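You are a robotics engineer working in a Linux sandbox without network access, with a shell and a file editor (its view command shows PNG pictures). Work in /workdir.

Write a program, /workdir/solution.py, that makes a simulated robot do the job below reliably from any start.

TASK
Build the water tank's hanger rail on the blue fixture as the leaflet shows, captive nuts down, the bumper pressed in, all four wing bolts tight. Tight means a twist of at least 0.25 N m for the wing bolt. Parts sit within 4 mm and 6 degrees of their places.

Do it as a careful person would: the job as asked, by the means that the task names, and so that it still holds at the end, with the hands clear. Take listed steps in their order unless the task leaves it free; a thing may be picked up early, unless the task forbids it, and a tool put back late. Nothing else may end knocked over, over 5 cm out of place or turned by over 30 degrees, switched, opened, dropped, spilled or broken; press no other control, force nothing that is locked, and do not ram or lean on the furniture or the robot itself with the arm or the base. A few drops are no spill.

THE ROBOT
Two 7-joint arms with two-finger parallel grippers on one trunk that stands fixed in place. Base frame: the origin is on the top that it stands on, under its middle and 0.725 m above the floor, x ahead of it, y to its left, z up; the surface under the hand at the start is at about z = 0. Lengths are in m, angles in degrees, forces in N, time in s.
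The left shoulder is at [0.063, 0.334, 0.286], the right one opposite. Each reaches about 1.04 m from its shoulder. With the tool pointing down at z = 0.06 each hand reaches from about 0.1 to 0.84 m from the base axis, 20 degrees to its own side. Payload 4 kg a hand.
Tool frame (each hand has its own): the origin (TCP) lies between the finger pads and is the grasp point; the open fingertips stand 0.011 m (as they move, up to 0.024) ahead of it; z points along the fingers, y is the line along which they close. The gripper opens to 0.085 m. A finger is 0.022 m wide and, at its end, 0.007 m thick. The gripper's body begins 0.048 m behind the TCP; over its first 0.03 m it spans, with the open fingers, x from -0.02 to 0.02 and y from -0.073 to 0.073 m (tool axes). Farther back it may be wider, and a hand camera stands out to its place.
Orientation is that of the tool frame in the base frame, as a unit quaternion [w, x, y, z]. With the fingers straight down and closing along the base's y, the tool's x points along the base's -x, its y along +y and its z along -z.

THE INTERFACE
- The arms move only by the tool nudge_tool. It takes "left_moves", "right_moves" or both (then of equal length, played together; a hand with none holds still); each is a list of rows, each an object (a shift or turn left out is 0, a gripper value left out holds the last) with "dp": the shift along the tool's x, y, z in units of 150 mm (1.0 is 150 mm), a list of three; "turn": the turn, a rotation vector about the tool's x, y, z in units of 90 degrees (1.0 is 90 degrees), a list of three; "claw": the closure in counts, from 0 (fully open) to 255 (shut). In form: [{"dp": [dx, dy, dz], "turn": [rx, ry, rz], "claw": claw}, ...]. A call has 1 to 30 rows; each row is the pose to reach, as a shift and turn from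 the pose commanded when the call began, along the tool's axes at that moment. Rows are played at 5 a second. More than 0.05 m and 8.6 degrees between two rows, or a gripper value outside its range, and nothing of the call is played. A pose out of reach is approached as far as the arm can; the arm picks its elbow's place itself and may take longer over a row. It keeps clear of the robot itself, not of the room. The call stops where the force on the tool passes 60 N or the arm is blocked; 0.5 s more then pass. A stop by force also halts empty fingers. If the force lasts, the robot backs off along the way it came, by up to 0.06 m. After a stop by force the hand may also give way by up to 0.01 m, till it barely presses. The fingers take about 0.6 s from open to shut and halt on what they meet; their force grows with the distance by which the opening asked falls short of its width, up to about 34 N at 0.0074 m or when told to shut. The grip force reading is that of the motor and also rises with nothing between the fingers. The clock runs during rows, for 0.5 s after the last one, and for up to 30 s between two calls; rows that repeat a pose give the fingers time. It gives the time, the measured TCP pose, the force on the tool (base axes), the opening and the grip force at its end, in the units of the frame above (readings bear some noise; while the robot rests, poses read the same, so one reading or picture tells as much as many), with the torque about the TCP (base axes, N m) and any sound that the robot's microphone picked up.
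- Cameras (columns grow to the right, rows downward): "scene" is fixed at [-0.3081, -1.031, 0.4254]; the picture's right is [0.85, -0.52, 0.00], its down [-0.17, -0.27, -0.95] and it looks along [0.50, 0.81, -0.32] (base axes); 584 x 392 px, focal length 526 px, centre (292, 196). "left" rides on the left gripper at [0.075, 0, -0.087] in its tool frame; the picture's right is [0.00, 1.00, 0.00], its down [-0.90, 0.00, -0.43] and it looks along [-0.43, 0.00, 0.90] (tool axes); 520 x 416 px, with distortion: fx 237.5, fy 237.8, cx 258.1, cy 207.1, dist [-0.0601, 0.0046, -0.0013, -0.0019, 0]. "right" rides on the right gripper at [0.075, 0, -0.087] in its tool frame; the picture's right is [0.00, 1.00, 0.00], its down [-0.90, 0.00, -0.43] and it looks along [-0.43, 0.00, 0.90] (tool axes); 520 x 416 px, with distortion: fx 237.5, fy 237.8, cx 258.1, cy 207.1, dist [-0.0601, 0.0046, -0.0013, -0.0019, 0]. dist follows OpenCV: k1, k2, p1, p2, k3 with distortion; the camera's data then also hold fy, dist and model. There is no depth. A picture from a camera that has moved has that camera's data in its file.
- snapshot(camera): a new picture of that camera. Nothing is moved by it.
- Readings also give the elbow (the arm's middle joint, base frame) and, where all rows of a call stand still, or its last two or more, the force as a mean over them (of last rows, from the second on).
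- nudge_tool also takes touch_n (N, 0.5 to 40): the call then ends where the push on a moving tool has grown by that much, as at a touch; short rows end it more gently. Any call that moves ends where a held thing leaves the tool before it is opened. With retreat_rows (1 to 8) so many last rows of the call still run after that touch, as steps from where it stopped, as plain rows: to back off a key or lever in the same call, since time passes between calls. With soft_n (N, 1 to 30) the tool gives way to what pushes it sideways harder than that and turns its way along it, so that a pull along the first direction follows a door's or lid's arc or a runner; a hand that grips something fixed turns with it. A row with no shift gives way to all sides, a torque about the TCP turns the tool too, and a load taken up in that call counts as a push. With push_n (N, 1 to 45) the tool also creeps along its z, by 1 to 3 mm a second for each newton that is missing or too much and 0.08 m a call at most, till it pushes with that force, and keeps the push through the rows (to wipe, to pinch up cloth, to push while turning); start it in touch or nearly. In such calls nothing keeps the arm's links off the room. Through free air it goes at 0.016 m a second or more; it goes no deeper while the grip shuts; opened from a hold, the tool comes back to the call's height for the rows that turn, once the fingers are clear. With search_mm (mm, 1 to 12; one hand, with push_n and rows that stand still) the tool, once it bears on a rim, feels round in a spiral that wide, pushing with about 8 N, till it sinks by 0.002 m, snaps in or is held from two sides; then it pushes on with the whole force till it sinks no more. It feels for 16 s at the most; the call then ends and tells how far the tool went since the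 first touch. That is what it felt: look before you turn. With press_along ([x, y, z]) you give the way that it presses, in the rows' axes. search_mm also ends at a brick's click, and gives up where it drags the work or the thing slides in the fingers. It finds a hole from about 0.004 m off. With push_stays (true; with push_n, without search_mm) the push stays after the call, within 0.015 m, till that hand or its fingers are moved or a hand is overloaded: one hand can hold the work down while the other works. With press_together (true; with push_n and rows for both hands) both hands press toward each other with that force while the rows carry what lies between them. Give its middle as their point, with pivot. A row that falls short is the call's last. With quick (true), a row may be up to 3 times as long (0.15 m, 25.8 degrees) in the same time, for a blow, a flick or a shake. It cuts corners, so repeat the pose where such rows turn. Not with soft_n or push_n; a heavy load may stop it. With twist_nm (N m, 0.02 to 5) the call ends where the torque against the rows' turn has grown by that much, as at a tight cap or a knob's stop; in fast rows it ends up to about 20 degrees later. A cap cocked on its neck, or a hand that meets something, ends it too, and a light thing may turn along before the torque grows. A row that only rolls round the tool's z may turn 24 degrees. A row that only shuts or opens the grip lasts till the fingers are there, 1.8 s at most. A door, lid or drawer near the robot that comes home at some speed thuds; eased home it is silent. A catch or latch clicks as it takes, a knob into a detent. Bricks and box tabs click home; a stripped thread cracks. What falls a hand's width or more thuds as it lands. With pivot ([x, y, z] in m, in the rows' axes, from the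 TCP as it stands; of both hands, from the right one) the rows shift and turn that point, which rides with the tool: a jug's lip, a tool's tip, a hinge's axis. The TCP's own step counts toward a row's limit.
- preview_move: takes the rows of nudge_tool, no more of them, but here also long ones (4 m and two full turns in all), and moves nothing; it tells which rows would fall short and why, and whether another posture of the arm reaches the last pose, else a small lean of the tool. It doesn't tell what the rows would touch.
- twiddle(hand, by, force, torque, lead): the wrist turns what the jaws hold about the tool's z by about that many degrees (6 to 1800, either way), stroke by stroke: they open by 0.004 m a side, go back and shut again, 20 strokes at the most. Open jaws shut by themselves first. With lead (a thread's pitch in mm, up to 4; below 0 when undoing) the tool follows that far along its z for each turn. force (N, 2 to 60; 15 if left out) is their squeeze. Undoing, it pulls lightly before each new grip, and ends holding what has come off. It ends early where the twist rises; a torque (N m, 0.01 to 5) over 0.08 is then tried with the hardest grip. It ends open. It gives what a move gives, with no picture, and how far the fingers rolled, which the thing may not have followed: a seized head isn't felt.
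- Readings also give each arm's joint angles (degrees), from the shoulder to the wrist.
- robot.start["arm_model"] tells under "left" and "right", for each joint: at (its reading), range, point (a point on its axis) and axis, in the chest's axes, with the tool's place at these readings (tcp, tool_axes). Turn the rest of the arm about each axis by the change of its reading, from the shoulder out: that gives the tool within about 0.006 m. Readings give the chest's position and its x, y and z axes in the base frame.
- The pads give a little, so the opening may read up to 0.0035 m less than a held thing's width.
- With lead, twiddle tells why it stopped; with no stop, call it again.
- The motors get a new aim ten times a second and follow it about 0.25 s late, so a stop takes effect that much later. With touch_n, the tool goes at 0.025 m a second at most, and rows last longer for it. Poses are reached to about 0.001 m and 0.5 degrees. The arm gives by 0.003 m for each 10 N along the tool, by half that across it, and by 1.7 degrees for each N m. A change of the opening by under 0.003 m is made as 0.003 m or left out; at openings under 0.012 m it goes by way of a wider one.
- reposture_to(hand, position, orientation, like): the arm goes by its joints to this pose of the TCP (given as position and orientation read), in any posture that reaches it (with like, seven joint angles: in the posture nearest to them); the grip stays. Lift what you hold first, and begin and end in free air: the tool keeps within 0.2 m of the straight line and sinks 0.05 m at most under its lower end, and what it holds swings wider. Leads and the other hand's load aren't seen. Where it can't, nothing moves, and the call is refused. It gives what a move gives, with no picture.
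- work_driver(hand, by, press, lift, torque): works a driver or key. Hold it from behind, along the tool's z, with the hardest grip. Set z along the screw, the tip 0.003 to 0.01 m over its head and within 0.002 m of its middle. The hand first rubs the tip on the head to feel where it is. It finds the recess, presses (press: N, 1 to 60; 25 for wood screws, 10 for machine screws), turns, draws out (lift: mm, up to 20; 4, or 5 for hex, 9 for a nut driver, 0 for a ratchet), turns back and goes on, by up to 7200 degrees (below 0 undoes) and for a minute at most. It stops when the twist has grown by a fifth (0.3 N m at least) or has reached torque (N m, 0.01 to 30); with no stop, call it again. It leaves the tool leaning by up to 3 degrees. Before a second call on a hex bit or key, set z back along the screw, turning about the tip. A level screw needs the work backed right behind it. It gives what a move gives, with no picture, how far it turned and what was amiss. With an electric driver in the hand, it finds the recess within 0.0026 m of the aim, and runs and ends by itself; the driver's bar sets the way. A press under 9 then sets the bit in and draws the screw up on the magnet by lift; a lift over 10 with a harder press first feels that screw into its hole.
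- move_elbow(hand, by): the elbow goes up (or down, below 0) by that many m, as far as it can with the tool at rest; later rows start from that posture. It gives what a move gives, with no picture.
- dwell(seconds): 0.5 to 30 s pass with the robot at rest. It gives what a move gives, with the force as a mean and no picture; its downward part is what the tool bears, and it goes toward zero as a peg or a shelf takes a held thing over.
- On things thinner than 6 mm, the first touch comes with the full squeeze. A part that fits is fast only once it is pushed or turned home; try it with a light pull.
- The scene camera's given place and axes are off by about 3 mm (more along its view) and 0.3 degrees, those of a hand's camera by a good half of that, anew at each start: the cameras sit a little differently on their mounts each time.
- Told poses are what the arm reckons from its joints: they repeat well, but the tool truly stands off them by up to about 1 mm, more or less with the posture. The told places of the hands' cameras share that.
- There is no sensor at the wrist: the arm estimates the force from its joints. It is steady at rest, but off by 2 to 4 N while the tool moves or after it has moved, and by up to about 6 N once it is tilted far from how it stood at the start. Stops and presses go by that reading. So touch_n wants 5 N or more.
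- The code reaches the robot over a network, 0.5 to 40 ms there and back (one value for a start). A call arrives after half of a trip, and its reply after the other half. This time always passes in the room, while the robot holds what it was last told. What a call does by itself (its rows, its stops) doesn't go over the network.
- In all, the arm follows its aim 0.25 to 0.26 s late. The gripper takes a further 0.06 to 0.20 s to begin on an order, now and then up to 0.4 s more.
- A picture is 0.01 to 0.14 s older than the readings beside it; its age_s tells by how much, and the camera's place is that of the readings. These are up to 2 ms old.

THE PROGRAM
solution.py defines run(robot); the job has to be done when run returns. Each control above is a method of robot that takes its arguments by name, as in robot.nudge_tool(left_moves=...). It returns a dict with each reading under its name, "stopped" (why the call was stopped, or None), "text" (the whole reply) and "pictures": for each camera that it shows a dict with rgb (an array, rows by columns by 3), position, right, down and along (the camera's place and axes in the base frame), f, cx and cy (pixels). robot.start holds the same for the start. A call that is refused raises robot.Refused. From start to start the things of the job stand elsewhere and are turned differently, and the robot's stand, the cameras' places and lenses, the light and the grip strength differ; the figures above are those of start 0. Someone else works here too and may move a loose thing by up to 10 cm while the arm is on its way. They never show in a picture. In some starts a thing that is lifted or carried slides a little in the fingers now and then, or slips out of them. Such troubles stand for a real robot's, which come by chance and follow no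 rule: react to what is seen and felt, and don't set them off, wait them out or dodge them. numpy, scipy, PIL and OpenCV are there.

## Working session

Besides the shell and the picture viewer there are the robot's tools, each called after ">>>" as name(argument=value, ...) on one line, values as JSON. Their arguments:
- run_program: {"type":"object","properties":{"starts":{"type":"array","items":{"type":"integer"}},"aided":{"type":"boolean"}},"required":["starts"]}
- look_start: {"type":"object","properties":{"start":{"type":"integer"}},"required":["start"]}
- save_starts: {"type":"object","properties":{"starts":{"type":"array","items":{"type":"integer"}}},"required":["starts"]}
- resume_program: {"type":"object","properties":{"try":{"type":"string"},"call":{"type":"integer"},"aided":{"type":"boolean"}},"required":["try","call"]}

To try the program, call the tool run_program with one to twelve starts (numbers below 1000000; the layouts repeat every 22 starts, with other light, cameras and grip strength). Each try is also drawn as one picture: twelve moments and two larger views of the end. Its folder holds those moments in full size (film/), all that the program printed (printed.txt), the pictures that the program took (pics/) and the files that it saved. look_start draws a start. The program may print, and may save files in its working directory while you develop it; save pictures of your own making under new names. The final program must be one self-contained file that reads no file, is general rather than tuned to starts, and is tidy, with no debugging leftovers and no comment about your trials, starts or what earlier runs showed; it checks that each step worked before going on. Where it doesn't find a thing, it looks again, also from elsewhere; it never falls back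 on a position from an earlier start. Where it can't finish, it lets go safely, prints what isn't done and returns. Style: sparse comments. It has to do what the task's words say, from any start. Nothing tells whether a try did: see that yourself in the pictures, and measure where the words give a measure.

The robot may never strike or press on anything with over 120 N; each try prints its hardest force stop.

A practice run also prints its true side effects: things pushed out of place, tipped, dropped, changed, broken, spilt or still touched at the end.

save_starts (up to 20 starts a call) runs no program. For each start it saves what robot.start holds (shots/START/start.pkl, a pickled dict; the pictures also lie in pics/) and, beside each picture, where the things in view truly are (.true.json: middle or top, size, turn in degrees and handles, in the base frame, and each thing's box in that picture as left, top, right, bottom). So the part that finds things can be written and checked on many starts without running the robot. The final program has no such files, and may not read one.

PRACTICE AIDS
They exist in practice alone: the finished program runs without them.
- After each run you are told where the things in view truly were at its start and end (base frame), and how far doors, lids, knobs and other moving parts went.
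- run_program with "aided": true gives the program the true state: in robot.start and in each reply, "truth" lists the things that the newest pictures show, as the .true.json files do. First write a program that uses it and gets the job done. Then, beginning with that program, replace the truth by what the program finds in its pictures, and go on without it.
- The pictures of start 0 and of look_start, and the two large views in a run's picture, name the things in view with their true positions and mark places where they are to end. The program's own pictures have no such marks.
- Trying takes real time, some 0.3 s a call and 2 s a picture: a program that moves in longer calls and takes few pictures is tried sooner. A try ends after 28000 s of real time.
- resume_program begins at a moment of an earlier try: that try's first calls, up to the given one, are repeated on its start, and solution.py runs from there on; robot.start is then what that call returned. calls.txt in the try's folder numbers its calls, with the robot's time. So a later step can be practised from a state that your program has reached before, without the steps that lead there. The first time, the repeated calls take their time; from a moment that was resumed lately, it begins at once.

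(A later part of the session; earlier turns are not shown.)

```bash
cd /workdir; for d in runs/065*; do echo $d; grep -A16 "\] draw" $d/out.txt | grep "draw\|refit\|touch_n\|TROUBLE\|found" | cut -c1-190; done
```

```text
runs/065_start171
* [c170 p35] draw rail (323.6 -194.4 15.0|89.6 t0.0) left (320.7 -194.3 30.3|179.6 t158.0) [0.    0.035 0.   ]
* [c175 p36] refit rail (324.9 -192.6 15.0|89.4 t0.0) d(1.3 1.7 0.0|0.0 0.0 -0.2) met 0.90 n0 truth-est[0.1 -0.4 0.0 y-0 t0]
  c177 t477 nudge l {'touch_n': 10} p[321.5, -193.0, 30.2] f[-0.0, 1.0, -1.0] m[-0.09, 0.07, 0.04] w82.4 g0  
  c178 t480 nudge l {'touch_n': 15} p[321.6, -157.7, 29.8] f[-2.0, -0.0, -2.0] m[-0.15, -0.11, 0.05] w82.9 g0  
* [c180 p37] refit rail (325.1 -160.0 15.0|89.6 t0.0) d(-0.1 -0.3 0.0|0.0 0.0 0.3) met 0.93 n0 truth-est[-0.1 0.0 0.0 y0 t0]
* [c219 p43] draw pad (320.2 118.3 0.0|101.9 t0.0) left (316.2 117.4 20.3|-168.1 t165.0) [-0.034 -0.007  0.   ]
* [c226 p44] refit pad (320.4 118.1 0.0|102.0 t0.0) d(0.2 -0.2 0.0|0.0 0.0 0.0) met 0.97 n0 truth-est[-0.4 -0.1 0.0 y0 t0]
  c228 t564 nudge l {'touch_n': 10} p[316.3, 117.3, 20.3] f[-2.0, 0.0, -0.0] m[0.06, -0.4, 0.1] w82.9 g0  
  c229 t567 nudge l {'touch_n': 15} p[282.5, 110.5, 20.9] f[-0.0, 2.0, 3.0] m[0.24, -0.06, 0.04] w83.2 g1  
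* [c231 p45] refit pad (295.4 112.6 0.0|101.2 t0.0) d(1.0 -0.1 0.0|0.0 0.0 -0.8) met 1.00 n0 truth-est[-0.4 -0.6 0.0 y-0 t0]
* [c231 p45] draw pad (402.8 155.9 0.0|88.1 t0.0) left (405.7 155.8 20.3|-1.9 t158.0) [-0.035  0.001  0.   ]
* [c237 p46] refit pad (403.3 156.7 0.0|88.1 t0.0) d(0.5 0.9 0.0|0.0 0.0 0.0) met 0.95 n0 truth-est[0.7 -0.7 0.0 y-0 t0]
  c239 t586 nudge l {'touch_n': 10} p[406.6, 156.4, 20.7] f[-1.0, -0.0, -0.0] m[0.02, 0.05, 0.04] w82.9 g0  
  c240 t589 nudge l {'touch_n': 15} p[371.3, 158.0, 20.5] f[-1.0, 1.0, 2.0] m[-0.06, -0.13, -0.12] w82.9 g0  
* [c242 p47] refit pad (371.5 158.0 0.0|87.7 t0.0) d(-0.9 0.2 0.0|0.0 0.0 -0.4) met 0.99 n0 truth-est[0.5 0.0 0.0 y0 t0]
* [c325 p63] draw bracket (323.0 -500.1 0.0|77.7 t0.0) right (319.0 -499.3 16.3|-12.3 t165.0) [-0.034  0.007  0.   ]
* [c329 p64] refit bracket (323.5 -500.9 -0.0|77.9 t0.0) d(0.5 -0.7 -0.0|0.0 0.0 0.2) met 0.95 n0 truth-est[0.5 1.9 0.0 y0 t0]
  c331 t801 nudge r {'touch_n': 10} p[319.5, -500.3, 16.0] f[-0.0, 0.0, 1.0] m[-0.02, -0.25, 0.15] w84.8 g0  
  c332 t803 nudge r {'touch_n': 15} p[285.4, -492.3, 18.4] f[-0.0, -0.0, 5.0] m[0.39, -0.2, -0.01] w80.3 g2  
* [c336 p65] refit bracket (298.5 -494.7 -0.0|77.1 t0.0) d(-0.6 0.9 0.0|0.0 0.0 -0.8) met 0.98 n0 truth-est[0.5 1.7 0.0 y-0 t0]
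* [c336 p65] draw bracket (445.7 -487.3 0.0|92.3 t0.0) right (448.6 -487.2 16.3|2.3 t158.0) [-0.035 -0.001  0.   ]
* [c342 p66] refit bracket (444.7 -487.8 0.0|92.4 t0.0) d(-1.0 -0.5 0.0|0.0 0.0 0.1) met 0.96 n0 truth-est[1.3 0.8 0.0 y-0 t0]
  c344 t819 nudge r {'touch_n': 10} p[448.2, -487.8, 16.2] f[-1.0, 0.0, -0.0] m[-0.04, -0.06, 0.05] w83.2 g0  
  c345 t822 nudge r {'touch_n': 15} p[412.4, -489.0, 16.7] f[1.0, -1.0, 2.0] m[0.32, 0.13, 0.03] w83.2 g0  
* [c347 p67] refit bracket (412.5 -488.9 0.0|92.5 t0.0) d(0.9 0.3 0.0|0.0 0.0 0.1) met 0.98 n0 truth-est[0.5 0.9 0.0 y-0 t0]
runs/065_start218
* [c175 p37] draw rail (343.3 -140.0 15.0|93.6 t0.0) left (340.4 -140.2 30.3|-176.4 t158.0) [-0.035 -0.002  0.   ]
* [c180 p38] refit rail (342.8 -140.2 15.0|93.6 t0.0) d(-0.5 -0.3 0.0|0.0 0.0 0.0) met 0.90 n0 truth-est[0.2 0.2 -0.0 y-1 t0]
  c182 t450 nudge l {'touch_n': 10} p[339.7, -139.9, 30.1] f[-1.0, 1.0, 2.0] m[-0.04, -0.21, 0.0] w83.5 g0  
  c183 t453 nudge l {'touch_n': 15} p[306.4, -142.8, 32.2] f[4.0, 3.0, 4.0] m[-0.18, -0.04, -0.02] w83.9 g2  
* [c186 p39] refit rail (316.8 -142.2 15.0|93.5 t0.0) d(-0.4 -0.4 0.0|0.0 0.0 -0.1) met 0.96 n0 truth-est[0.2 0.2 -0.0 y-1 t0]
* [c226 p45] draw pad (330.6 117.3 0.0|85.7 t0.0) left (326.5 117.7 20.3|175.7 t165.0) [ 0.035 -0.003  0.   ]
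* [c233 p46] refit pad (330.6 118.1 0.0|85.8 t0.0) d(-0.0 0.8 0.0|0.0 0.0 0.1) met 0.97 n0 truth-est[-0.6 -0.1 0.0 y0 t0]
  c235 t546 nudge l {'touch_n': 10} p[326.3, 118.4, 19.9] f[-0.0, 2.0, 1.0] m[-0.34, -0.02, 0.1] w82.8 g0  
  c236 t548 nudge l {'touch_n': 15} p[362.0, 116.1, 20.0] f[-1.0, -0.0, 1.0] m[0.11, -0.08, -0.06] w82.8 g0  
* [c238 p47] refit pad (362.3 116.2 0.0|85.7 t0.0) d(0.3 0.4 0.0|0.0 0.0 -0.0) met 0.99 n0 truth-est[-0.3 -0.2 0.0 y0 t0]
* [c238 p47] draw pad (419.0 155.4 0.0|91.5 t0.0) left (421.9 155.5 20.3|1.5 t158.0) [-0.001  0.035  0.   ]
* [c246 p48] refit pad (419.0 155.2 0.0|91.5 t0.0) d(0.0 -0.2 0.0|0.0 0.0 0.1) met 1.00 n0 truth-est[-0.0 0.8 0.0 y-1 t0]
  c248 t571 nudge l {'touch_n': 10} p[422.0, 155.1, 19.9] f[-1.0, -1.0, 1.0] m[0.28, -0.07, 0.21] w82.8 g0  
  c249 t573 nudge l {'touch_n': 15} p[420.7, 190.4, 20.8] f[-1.0, -2.0, 0.0] m[0.33, -0.05, 0.03] w82.8 g0  
* [c251 p49] refit pad (419.3 185.9 0.0|89.9 t0.0) d(-0.9 -0.5 0.0|0.0 0.0 1.4) met 0.97 n0 truth-est[-0.3 0.1 0.0 y0 t0]
* [c270 p52] draw pad (419.3 185.9 0.0|89.9 t0.0) left (422.2 185.9 20.3|-0.1 t158.0) [-0.035  0.     0.   ]
* [c276 p53] refit pad (419.1 185.5 0.0|90.0 t0.0) d(-0.2 -0.4 0.0|0.0 0.0 0.1) met 1.00 n0 truth-est[-0.1 0.5 0.0 y0 t0]
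  c278 t616 nudge l {'touch_n': 10} p[421.8, 185.9, 20.3] f[0.0, -0.0, 2.0] m[0.13, 0.33, 0.12] w82.8 g0  
  c279 t619 nudge l {'touch_n': 15} p[395.4, 185.1, 20.9] f[1.0, -1.0, 2.0] m[0.13, 0.24, 0.01] w82.4 g0 STOP stopped in row 9 (left hand): the force on the tool changed by as much as was as
* [c281 p54] refit pad (393.4 185.7 0.0|90.0 t0.0) d(-1.1 0.2 0.0|0.0 0.0 -0.0) met 0.99 n0 truth-est[-0.4 0.3 0.0 y0 t0]
* [c315 p60] draw bracket (432.5 -508.2 0.0|95.4 t0.0) right (436.6 -507.8 16.3|5.4 t165.0) [-0.035 -0.003  0.   ]
* [c319 p61] refit bracket (432.2 -508.0 0.0|95.4 t0.0) d(-0.3 0.2 0.0|0.0 0.0 0.0) met 0.88 n0 truth-est[-0.2 0.0 0.0 y-0 t0]
  c321 t694 nudge r {'touch_n': 10} p[435.8, -507.8, 16.2] f[0.0, -3.0, 4.0] m[0.5, 0.28, 0.15] w85.0 g0  
  c322 t697 nudge r {'touch_n': 15} p[401.4, -511.3, 16.1] f[2.0, -2.0, 3.0] m[0.39, 0.31, 0.11] w83.2 g0  
* [c324 p62] refit bracket (401.0 -511.2 0.0|95.6 t0.0) d(-0.3 -0.3 0.0|0.0 0.0 0.2) met 0.97 n0 truth-est[0.0 0.2 0.0 y-1 t0]
* [c324 p62] draw bracket (296.1 -493.2 0.0|87.0 t0.0) right (293.2 -493.1 16.3|177.0 t158.0) [ 0.035 -0.002  0.   ]
* [c330 p63] refit bracket (297.9 -492.5 0.0|87.2 t0.0) d(1.8 0.7 0.0|0.0 0.0 0.1) met 0.93 n0 truth-est[-1.9 -0.5 0.0 y-0 t0]
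  c332 t720 nudge r {'touch_n': 10} p[294.6, -492.4, 15.9] f[1.0, -2.0, 3.0] m[0.18, 0.18, -0.12] w83.2 g0  
  c333 t723 nudge r {'touch_n': 15} p[330.4, -493.7, 16.7] f[-2.0, -2.0, 4.0] m[0.23, -0.19, -0.15] w83.2 g0  
* [c335 p64] refit bracket (330.2 -493.9 0.0|87.0 t0.0) d(0.9 0.2 0.0|0.0 0.0 -0.1) met 0.98 n0 truth-est[-1.2 -0.1 0.0 y-0 t0]
```

```bash
cd /workdir; python3 dev/fin.py; cp solution.py /tmp/final_v3.py; python3 -c "import solution"; rm -rf __pycache__
```

```text
undefined set()
2235 lines
```

>>> run_program(starts=[219,220,221,222,223])

```text
start 219: the program ran to its end; ended at 2938 s after 1157 calls; force stops 0; side effects: none; picture: runs/066_start219/film.png
truly, at the start (base frame, m): welded anchor plate middle [0.071, 0.577, 0.021], turned -83.0 degrees; welded anchor plate middle [0.082, 0.488, 0.021], turned -83.0 degrees; channel rail middle [0.352, 0.249, 0.009], turned -97.0 degrees; rubber pad middle [0.294, 0.549, 0.004], turned -73.0 degrees; strap bracket middle [0.316, -0.097, 0.017], turned -85.0 degrees; rubber pad middle [0.4, 0.52, 0.004], turned -103.0 degrees; strap bracket middle [0.391, -0.09, 0.017], turned -79.0 degrees; flanged bush middle [0.135, -0.076, 0.03], turned -88.0 degrees; flanged bush middle [0.137, -0.129, 0.03], turned -88.0 degrees; flanged bush middle [0.139, -0.183, 0.03], turned -88.0 degrees; flanged bush middle [0.141, -0.237, 0.03], turned -88.0 degrees; wing bolt middle [0.197, -0.073, 0.036], turned -88.0 degrees; wing bolt middle [0.199, -0.127, 0.036], turned -88.0 degrees; wing bolt middle [0.201, -0.181, 0.036], turned -88.0 degrees; wing bolt middle [0.203, -0.235, 0.036], turned -88.0 degrees; rubber bumper middle [0.352, -0.234, 0.021], turned -75.0 degrees
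truly, at the end (base frame, m): channel rail middle [0.21, 0.216, 0.04], turned -90.0 degrees; rubber pad middle [0.209, 0.306, 0.053], turned 91.0 degrees; strap bracket middle [0.124, 0.289, 0.02], turned -130.0 degrees; rubber pad middle [0.21, 0.125, 0.053], turned -89.0 degrees; strap bracket middle [0.21, 0.125, 0.074], turned -89.0 degrees; flanged bush middle [0.137, -0.134, 0.03], turned 144.0 degrees; flanged bush middle [0.21, 0.081, 0.061], turned -15.0 degrees; flanged bush middle [0.204, 0.17, 0.069], turned -89.0 degrees; wing bolt middle [0.202, -0.08, 0.036], turned -92.0 degrees; wing bolt middle [0.209, 0.08, 0.071], turned 180.0 degrees; wing bolt middle [0.21, 0.35, 0.071], turned 127.0 degrees; wing bolt middle [0.198, -0.242, 0.036], turned -92.0 degrees; rubber bumper middle [0.21, 0.216, 0.054], turned -78.0 degrees; parts board middle [0.116, 0.538, 0.012], turned -83.0 degrees; parts board middle [0.353, -0.234, 0.008], turned -75.0 degrees; carton of hose clips middle [0.565, -0.205, 0.055], turned -85.0 degrees
Trying again: a plate slipped from the fingers
Trying again: a bracket slipped from the fingers
Trying again: a bracket slipped from the fingers
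Trying again: a bush does not lie right
Trying again: a wing bolt slipped from the fingers
Trying again: a bush is not in its place
Trying again: the left hand fell short: stopped in row 6 (left hand): the force on the tool changed by as much as was asked; the commanded pose now lies on the row's line, as far along as the tool got
Trying again: the left hand fell short: stopped in row 6 (left hand): the force on the tool changed by as much as was asked; the commanded pose now lies on the row's line, as far along as the tool got
Trying again: the left hand fell short: stopped in row 6 (left hand): the force on the tool changed by as much as was asked; the commanded pose now lies on the row's line, as far along as the tool got
Trying again: a bush does not lie right
Trying again: a bush does not lie right
Trying again: a bush does not lie right
Stopped: too many tries with a bush
Not done: 1 x bush not in place; 2 x wing bolt not in place; 4 x wing bolt not tight; 1 x rail not down on the fixture

start 220: the program ran to its end; ended at 1852 s after 933 calls; force stops 0; side effects: none; picture: runs/066_start220/film.png
truly, at the start (base frame, m): welded anchor plate middle [0.106, 0.203, 0.021], turned -99.0 degrees; welded anchor plate middle [0.185, 0.191, 0.021], turned -99.0 degrees; welded anchor plate middle [0.172, 0.102, 0.021], turned -99.0 degrees; channel rail middle [0.355, -0.212, 0.009], turned -86.0 degrees; rubber pad middle [0.347, 0.109, 0.004], turned -91.0 degrees; strap bracket middle [0.285, -0.484, 0.017], turned -83.0 degrees; rubber pad middle [0.407, 0.115, 0.004], turned -91.0 degrees; strap bracket middle [0.423, -0.523, 0.017], turned -71.0 degrees; flanged bush middle [0.128, -0.421, 0.03], turned -114.0 degrees; flanged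 bush middle [0.105, -0.47, 0.03], turned -114.0 degrees; flanged bush middle [0.083, -0.519, 0.03], turned -114.0 degrees; flanged bush middle [0.061, -0.568, 0.03], turned -114.0 degrees; wing bolt middle [0.184, -0.446, 0.036], turned -114.0 degrees; wing bolt middle [0.162, -0.495, 0.036], turned -114.0 degrees; wing bolt middle [0.139, -0.545, 0.036], turned -114.0 degrees; wing bolt middle [0.117, -0.594, 0.036], turned -114.0 degrees
truly, at the end (base frame, m): channel rail middle [0.21, -0.185, 0.041], turned -90.0 degrees; rubber pad middle [0.21, -0.095, 0.055], turned -91.0 degrees; strap bracket middle [0.21, -0.275, 0.075], turned -92.0 degrees; rubber pad middle [0.21, -0.275, 0.054], turned -92.0 degrees; strap bracket middle [0.21, -0.096, 0.076], turned 90.0 degrees; flanged bush middle [0.21, -0.319, 0.061], turned -105.0 degrees; flanged bush middle [0.211, -0.23, 0.061], turned -19.0 degrees; flanged bush middle [0.209, -0.14, 0.062], turned -96.0 degrees; wing bolt middle [0.21, -0.32, 0.064], turned -171.0 degrees; wing bolt middle [0.211, -0.23, 0.065], turned -33.0 degrees; wing bolt middle [0.21, -0.14, 0.066], turned -45.0 degrees; rubber bumper middle [0.21, -0.185, 0.055], turned 108.0 degrees; parts board middle [0.121, -0.507, 0.015], turned -114.0 degrees; parts board middle [0.269, -0.617, 0.008], turned -72.0 degrees; carton of tank straps middle [0.565, 0.225, 0.05], turned -92.0 degrees; parts board middle [0.139, 0.152, 0.012], turned -99.0 degrees
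Trying again: a bush does not lie right
The hanger rail is built; its wing bolts took 0.60, 0.76, 0.51, 0.68 N m.

start 221: the program ran to its end; ended at 2428 s after 894 calls; force stops 0; side effects: th bush2 on the floor; picture: runs/066_start221/film.png
truly, at the start (base frame, m): welded anchor plate middle [0.229, 0.598, 0.021], turned -116.0 degrees; welded anchor plate middle [0.189, 0.518, 0.021], turned -116.0 degrees; channel rail middle [0.355, 0.246, 0.009], turned -88.0 degrees; rubber pad middle [0.321, 0.529, 0.004], turned -102.0 degrees; strap bracket middle [0.328, -0.036, 0.017], turned -97.0 degrees; rubber pad middle [0.42, 0.565, 0.004], turned -85.0 degrees; strap bracket middle [0.427, -0.111, 0.017], turned -108.0 degrees; flanged bush middle [0.178, -0.042, 0.03], turned -108.0 degrees; flanged bush middle [0.161, -0.094, 0.03], turned -108.0 degrees; flanged bush middle [0.144, -0.145, 0.03], turned -108.0 degrees; flanged bush middle [0.127, -0.196, 0.03], turned -108.0 degrees; wing bolt middle [0.236, -0.062, 0.036], turned -108.0 degrees; wing bolt middle [0.22, -0.113, 0.036], turned -108.0 degrees; wing bolt middle [0.203, -0.164, 0.036], turned -108.0 degrees; wing bolt middle [0.186, -0.216, 0.036], turned -108.0 degrees; rubber bumper middle [0.341, -0.184, 0.021], turned -124.0 degrees
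truly, at the end (base frame, m): welded anchor plate middle [0.21, 0.079, 0.044], turned 90.0 degrees; welded anchor plate middle [0.209, 0.169, 0.037], turned 90.0 degrees; channel rail middle [0.208, 0.215, 0.047], turned -90.0 degrees; rubber pad middle [0.21, 0.125, 0.06], turned 90.0 degrees; strap bracket middle [0.43, 0.138, 0.017], turned -89.0 degrees; rubber pad middle [0.21, 0.305, 0.06], turned 90.0 degrees; strap bracket middle [0.205, 0.306, 0.084], turned 76.0 degrees; flanged bush middle [0.109, 0.295, 0.01], turned 34.0 degrees; flanged bush middle [0.213, 0.349, 0.07], turned 150.0 degrees; flanged bush middle [0.109, 0.276, 0.011], turned -126.0 degrees; wing bolt middle [0.236, -0.061, 0.036], turned -108.0 degrees; wing bolt middle [0.219, -0.112, 0.036], turned -108.0 degrees; wing bolt middle [0.216, 0.349, 0.078], turned -61.0 degrees; wing bolt middle [0.185, -0.214, 0.036], turned -108.0 degrees; rubber bumper middle [0.211, 0.215, 0.06], turned 83.0 degrees; parts board middle [0.173, 0.576, 0.012], turned -116.0 degrees
Trying again: a plate slipped from the fingers
Trying again: a plate slipped from the fingers
Trying again: a bumper slipped from the fingers
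Trying again: a bush is not in its place
Trying again: a place could not be looked at
Trying again: a place could not be looked at
Trying again: a place could not be looked at
Trying again: a place could not be looked at
Trying again: a place could not be looked at
Trying again: a place could not be looked at
Trying again: a place could not be looked at
Trying again: a place could not be looked at
Trying again: a place could not be looked at
Trying again: a place could not be looked at
Trying again: a place could not be looked at
Trying again: a place could not be looked at
Trying again: a place could not be looked at
Trying again: a place could not be looked at
Trying again: a place could not be looked at
Trying again: a place could not be looked at
Trying again: a place could not be looked at
Trying again: a place could not be looked at
Trying again: a place could not be looked at
Trying again: a place could not be looked at
Stopped: too many tries with a bush
Not done: 1 x bush not in place; 3 x wing bolt not in place; 4 x wing bolt not tight; 1 x rail not down on the fixture

start 222: the program ran to its end; ended at 1616 s after 837 calls; force stops 0; side effects: none; picture: runs/066_start222/film.png
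truly, at the start (base frame, m): welded anchor plate middle [0.102, 0.588, 0.021], turned -119.0 degrees; welded anchor plate middle [0.058, 0.509, 0.021], turned -119.0 degrees; welded anchor plate middle [0.172, 0.549, 0.021], turned -119.0 degrees; welded anchor plate middle [0.128, 0.47, 0.021], turned -119.0 degrees; channel rail middle [0.311, 0.176, 0.009], turned -87.0 degrees; rubber pad middle [0.302, 0.437, 0.004], turned -67.0 degrees; strap bracket middle [0.298, -0.088, 0.017], turned -93.0 degrees; rubber pad middle [0.409, 0.392, 0.004], turned -89.0 degrees; strap bracket middle [0.394, -0.066, 0.017], turned -89.0 degrees; flanged bush middle [0.159, -0.066, 0.03], turned -92.0 degrees; flanged bush middle [0.157, -0.12, 0.03], turned -92.0 degrees; flanged bush middle [0.156, -0.174, 0.03], turned -92.0 degrees; flanged bush middle [0.154, -0.227, 0.03], turned -92.0 degrees; wing bolt middle [0.221, -0.067, 0.036], turned -92.0 degrees; wing bolt middle [0.219, -0.121, 0.036], turned -92.0 degrees; wing bolt middle [0.218, -0.175, 0.036], turned -92.0 degrees
truly, at the end (base frame, m): channel rail middle [0.21, 0.215, 0.04], turned -90.0 degrees; rubber pad middle [0.21, 0.305, 0.053], turned -90.0 degrees; strap bracket middle [0.21, 0.305, 0.074], turned 90.0 degrees; rubber pad middle [0.21, 0.125, 0.053], turned -89.0 degrees; strap bracket middle [0.21, 0.125, 0.074], turned -89.0 degrees; flanged bush middle [0.21, 0.26, 0.06], turned -134.0 degrees; flanged bush middle [0.21, 0.08, 0.06], turned -104.0 degrees; flanged bush middle [0.21, 0.17, 0.06], turned -104.0 degrees; wing bolt middle [0.21, 0.26, 0.064], turned -146.0 degrees; wing bolt middle [0.211, 0.169, 0.064], turned -74.0 degrees; wing bolt middle [0.21, 0.349, 0.064],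 turned 126.0 degrees; wing bolt middle [0.211, 0.08, 0.064], turned -171.0 degrees; rubber bumper middle [0.21, 0.215, 0.054], turned -75.0 degrees; parts board middle [0.115, 0.529, 0.012], turned -119.0 degrees; parts board middle [0.391, -0.206, 0.008], turned -75.0 degrees; carton of hose clips middle [0.565, -0.205, 0.055], turned -85.0 degrees
The hanger rail is built; its wing bolts took 0.53, 0.87, 0.58, 0.66 N m.

start 223: the program ran to its end; ended at 1795 s after 786 calls; force stops 0; side effects: none; picture: runs/066_start223/film.png
truly, at the start (base frame, m): welded anchor plate middle [0.112, 0.197, 0.021], turned -88.0 degrees; welded anchor plate middle [0.115, 0.107, 0.021], turned -88.0 degrees; welded anchor plate middle [0.192, 0.199, 0.021], turned -88.0 degrees; welded anchor plate middle [0.195, 0.109, 0.021], turned -88.0 degrees; channel rail middle [0.336, -0.203, 0.009], turned -93.0 degrees; rubber pad middle [0.32, 0.104, 0.004], turned -100.0 degrees; strap bracket middle [0.302, -0.463, 0.017], turned -66.0 degrees; rubber pad middle [0.43, 0.139, 0.004], turned -108.0 degrees; strap bracket middle [0.421, -0.477, 0.017], turned -85.0 degrees; flanged bush middle [0.113, -0.436, 0.03], turned -106.0 degrees; flanged bush middle [0.099, -0.488, 0.03], turned -106.0 degrees; flanged bush middle [0.084, -0.54, 0.03], turned -106.0 degrees; flanged bush middle [0.07, -0.592, 0.03], turned -106.0 degrees; wing bolt middle [0.173, -0.453, 0.036], turned -106.0 degrees; wing bolt middle [0.159, -0.505, 0.036], turned -106.0 degrees; wing bolt middle [0.144, -0.557, 0.036], turned -106.0 degrees
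truly, at the end (base frame, m): welded anchor plate middle [0.21, -0.141, 0.037], turned -90.0 degrees; welded anchor plate middle [0.21, -0.05, 0.037], turned -92.0 degrees; channel rail middle [0.21, -0.185, 0.04], turned -90.0 degrees; rubber pad middle [0.211, -0.275, 0.053], turned -90.0 degrees; strap bracket middle [0.21, -0.275, 0.074], turned -90.0 degrees; rubber pad middle [0.211, -0.095, 0.053], turned -90.0 degrees; strap bracket middle [0.117, -0.095, 0.016], turned -76.0 degrees; flanged bush middle [0.21, -0.32, 0.061], turned -105.0 degrees; flanged bush middle [0.21, -0.23, 0.061], turned -48.0 degrees; flanged bush middle [0.409, -0.082, 0.01], turned 175.0 degrees; flanged bush middle [0.211, -0.14, 0.059], turned -36.0 degrees; wing bolt middle [0.21, -0.23, 0.071], turned -85.0 degrees; wing bolt middle [0.21, -0.32, 0.072], turned 91.0 degrees; wing bolt middle [0.143, -0.556, 0.036], turned -90.0 degrees; wing bolt middle [0.13, -0.609, 0.036], turned -105.0 degrees; rubber bumper middle [0.21, -0.185, 0.054], turned 67.0 degrees
Trying again: a bush is not in its place
Trying again: a bush does not lie right
Trying again: a bush slipped from the fingers
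Stopped: there is no way to handle a bush
Not done: 1 x bush not in place; 2 x wing bolt not in place; 4 x wing bolt not tight; 1 x rail not down on the fixture
```

```bash
cd /workdir; ls runs | tail -12; for s in 219 221 223; do echo == $s; cat runs/066_start$s/printed.txt | head -40; wc -l runs/066_start$s/calls.txt; ls runs/066_start$s/pics | wc -l; done
```

```text
064_start214
064_start215
064_start216
064_start217
064_start218
065_start171
065_start218
066_start219
066_start220
066_start221
066_start222
066_start223
== 219
Trying again: a plate slipped from the fingers
Trying again: a bracket slipped from the fingers
Trying again: a bracket slipped from the fingers
Trying again: a bush does not lie right
Trying again: a wing bolt slipped from the fingers
Trying again: a bush is not in its place
Trying again: the left hand fell short: stopped in row 6 (left hand): the force on the tool changed by as much as was asked; the commanded pose now lies on the row's line, as far along as the tool got
Trying again: the left hand fell short: stopped in row 6 (left hand): the force on the tool changed by as much as was asked; the commanded pose now lies on the row's line, as far along as the tool got
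Trying again: the left hand fell short: stopped in row 6 (left hand): the force on the tool changed by as much as was asked; the commanded pose now lies on the row's line, as far along as the tool got
Trying again: a bush does not lie right
Trying again: a bush does not lie right
Trying again: a bush does not lie right
Stopped: too many tries with a bush
Not done: 1 x bush not in place; 2 x wing bolt not in place; 4 x wing bolt not tight; 1 x rail not down on the fixture
1157 runs/066_start219/calls.txt
456
== 221
Trying again: a plate slipped from the fingers
Trying again: a plate slipped from the fingers
Trying again: a bumper slipped from the fingers
Trying again: a bush is not in its place
Trying again: a place could not be looked at
Trying again: a place could not be looked at
Trying again: a place could not be looked at
Trying again: a place could not be looked at
Trying again: a place could not be looked at
Trying again: a place could not be looked at
Trying again: a place could not be looked at
Trying again: a place could not be looked at
Trying again: a place could not be looked at
Trying again: a place could not be looked at
Trying again: a place could not be looked at
Trying again: a place could not be looked at
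Trying again: a place could not be looked at
Trying again: a place could not be looked at
Trying again: a place could not be looked at
Trying again: a place could not be looked at
Trying again: a place could not be looked at
Trying again: a place could not be looked at
Trying again: a place could not be looked at
Trying again: a place could not be looked at
Stopped: too many tries with a bush
Not done: 1 x bush not in place; 3 x wing bolt not in place; 4 x wing bolt not tight; 1 x rail not down on the fixture
894 runs/066_start221/calls.txt
334
== 223
Trying again: a bush is not in its place
Trying again: a bush does not lie right
Trying again: a bush slipped from the fingers
Stopped: there is no way to handle a bush
Not done: 1 x bush not in place; 2 x wing bolt not in place; 4 x wing bolt not tight; 1 x rail not down on the fixture
785 runs/066_start223/calls.txt
300
```

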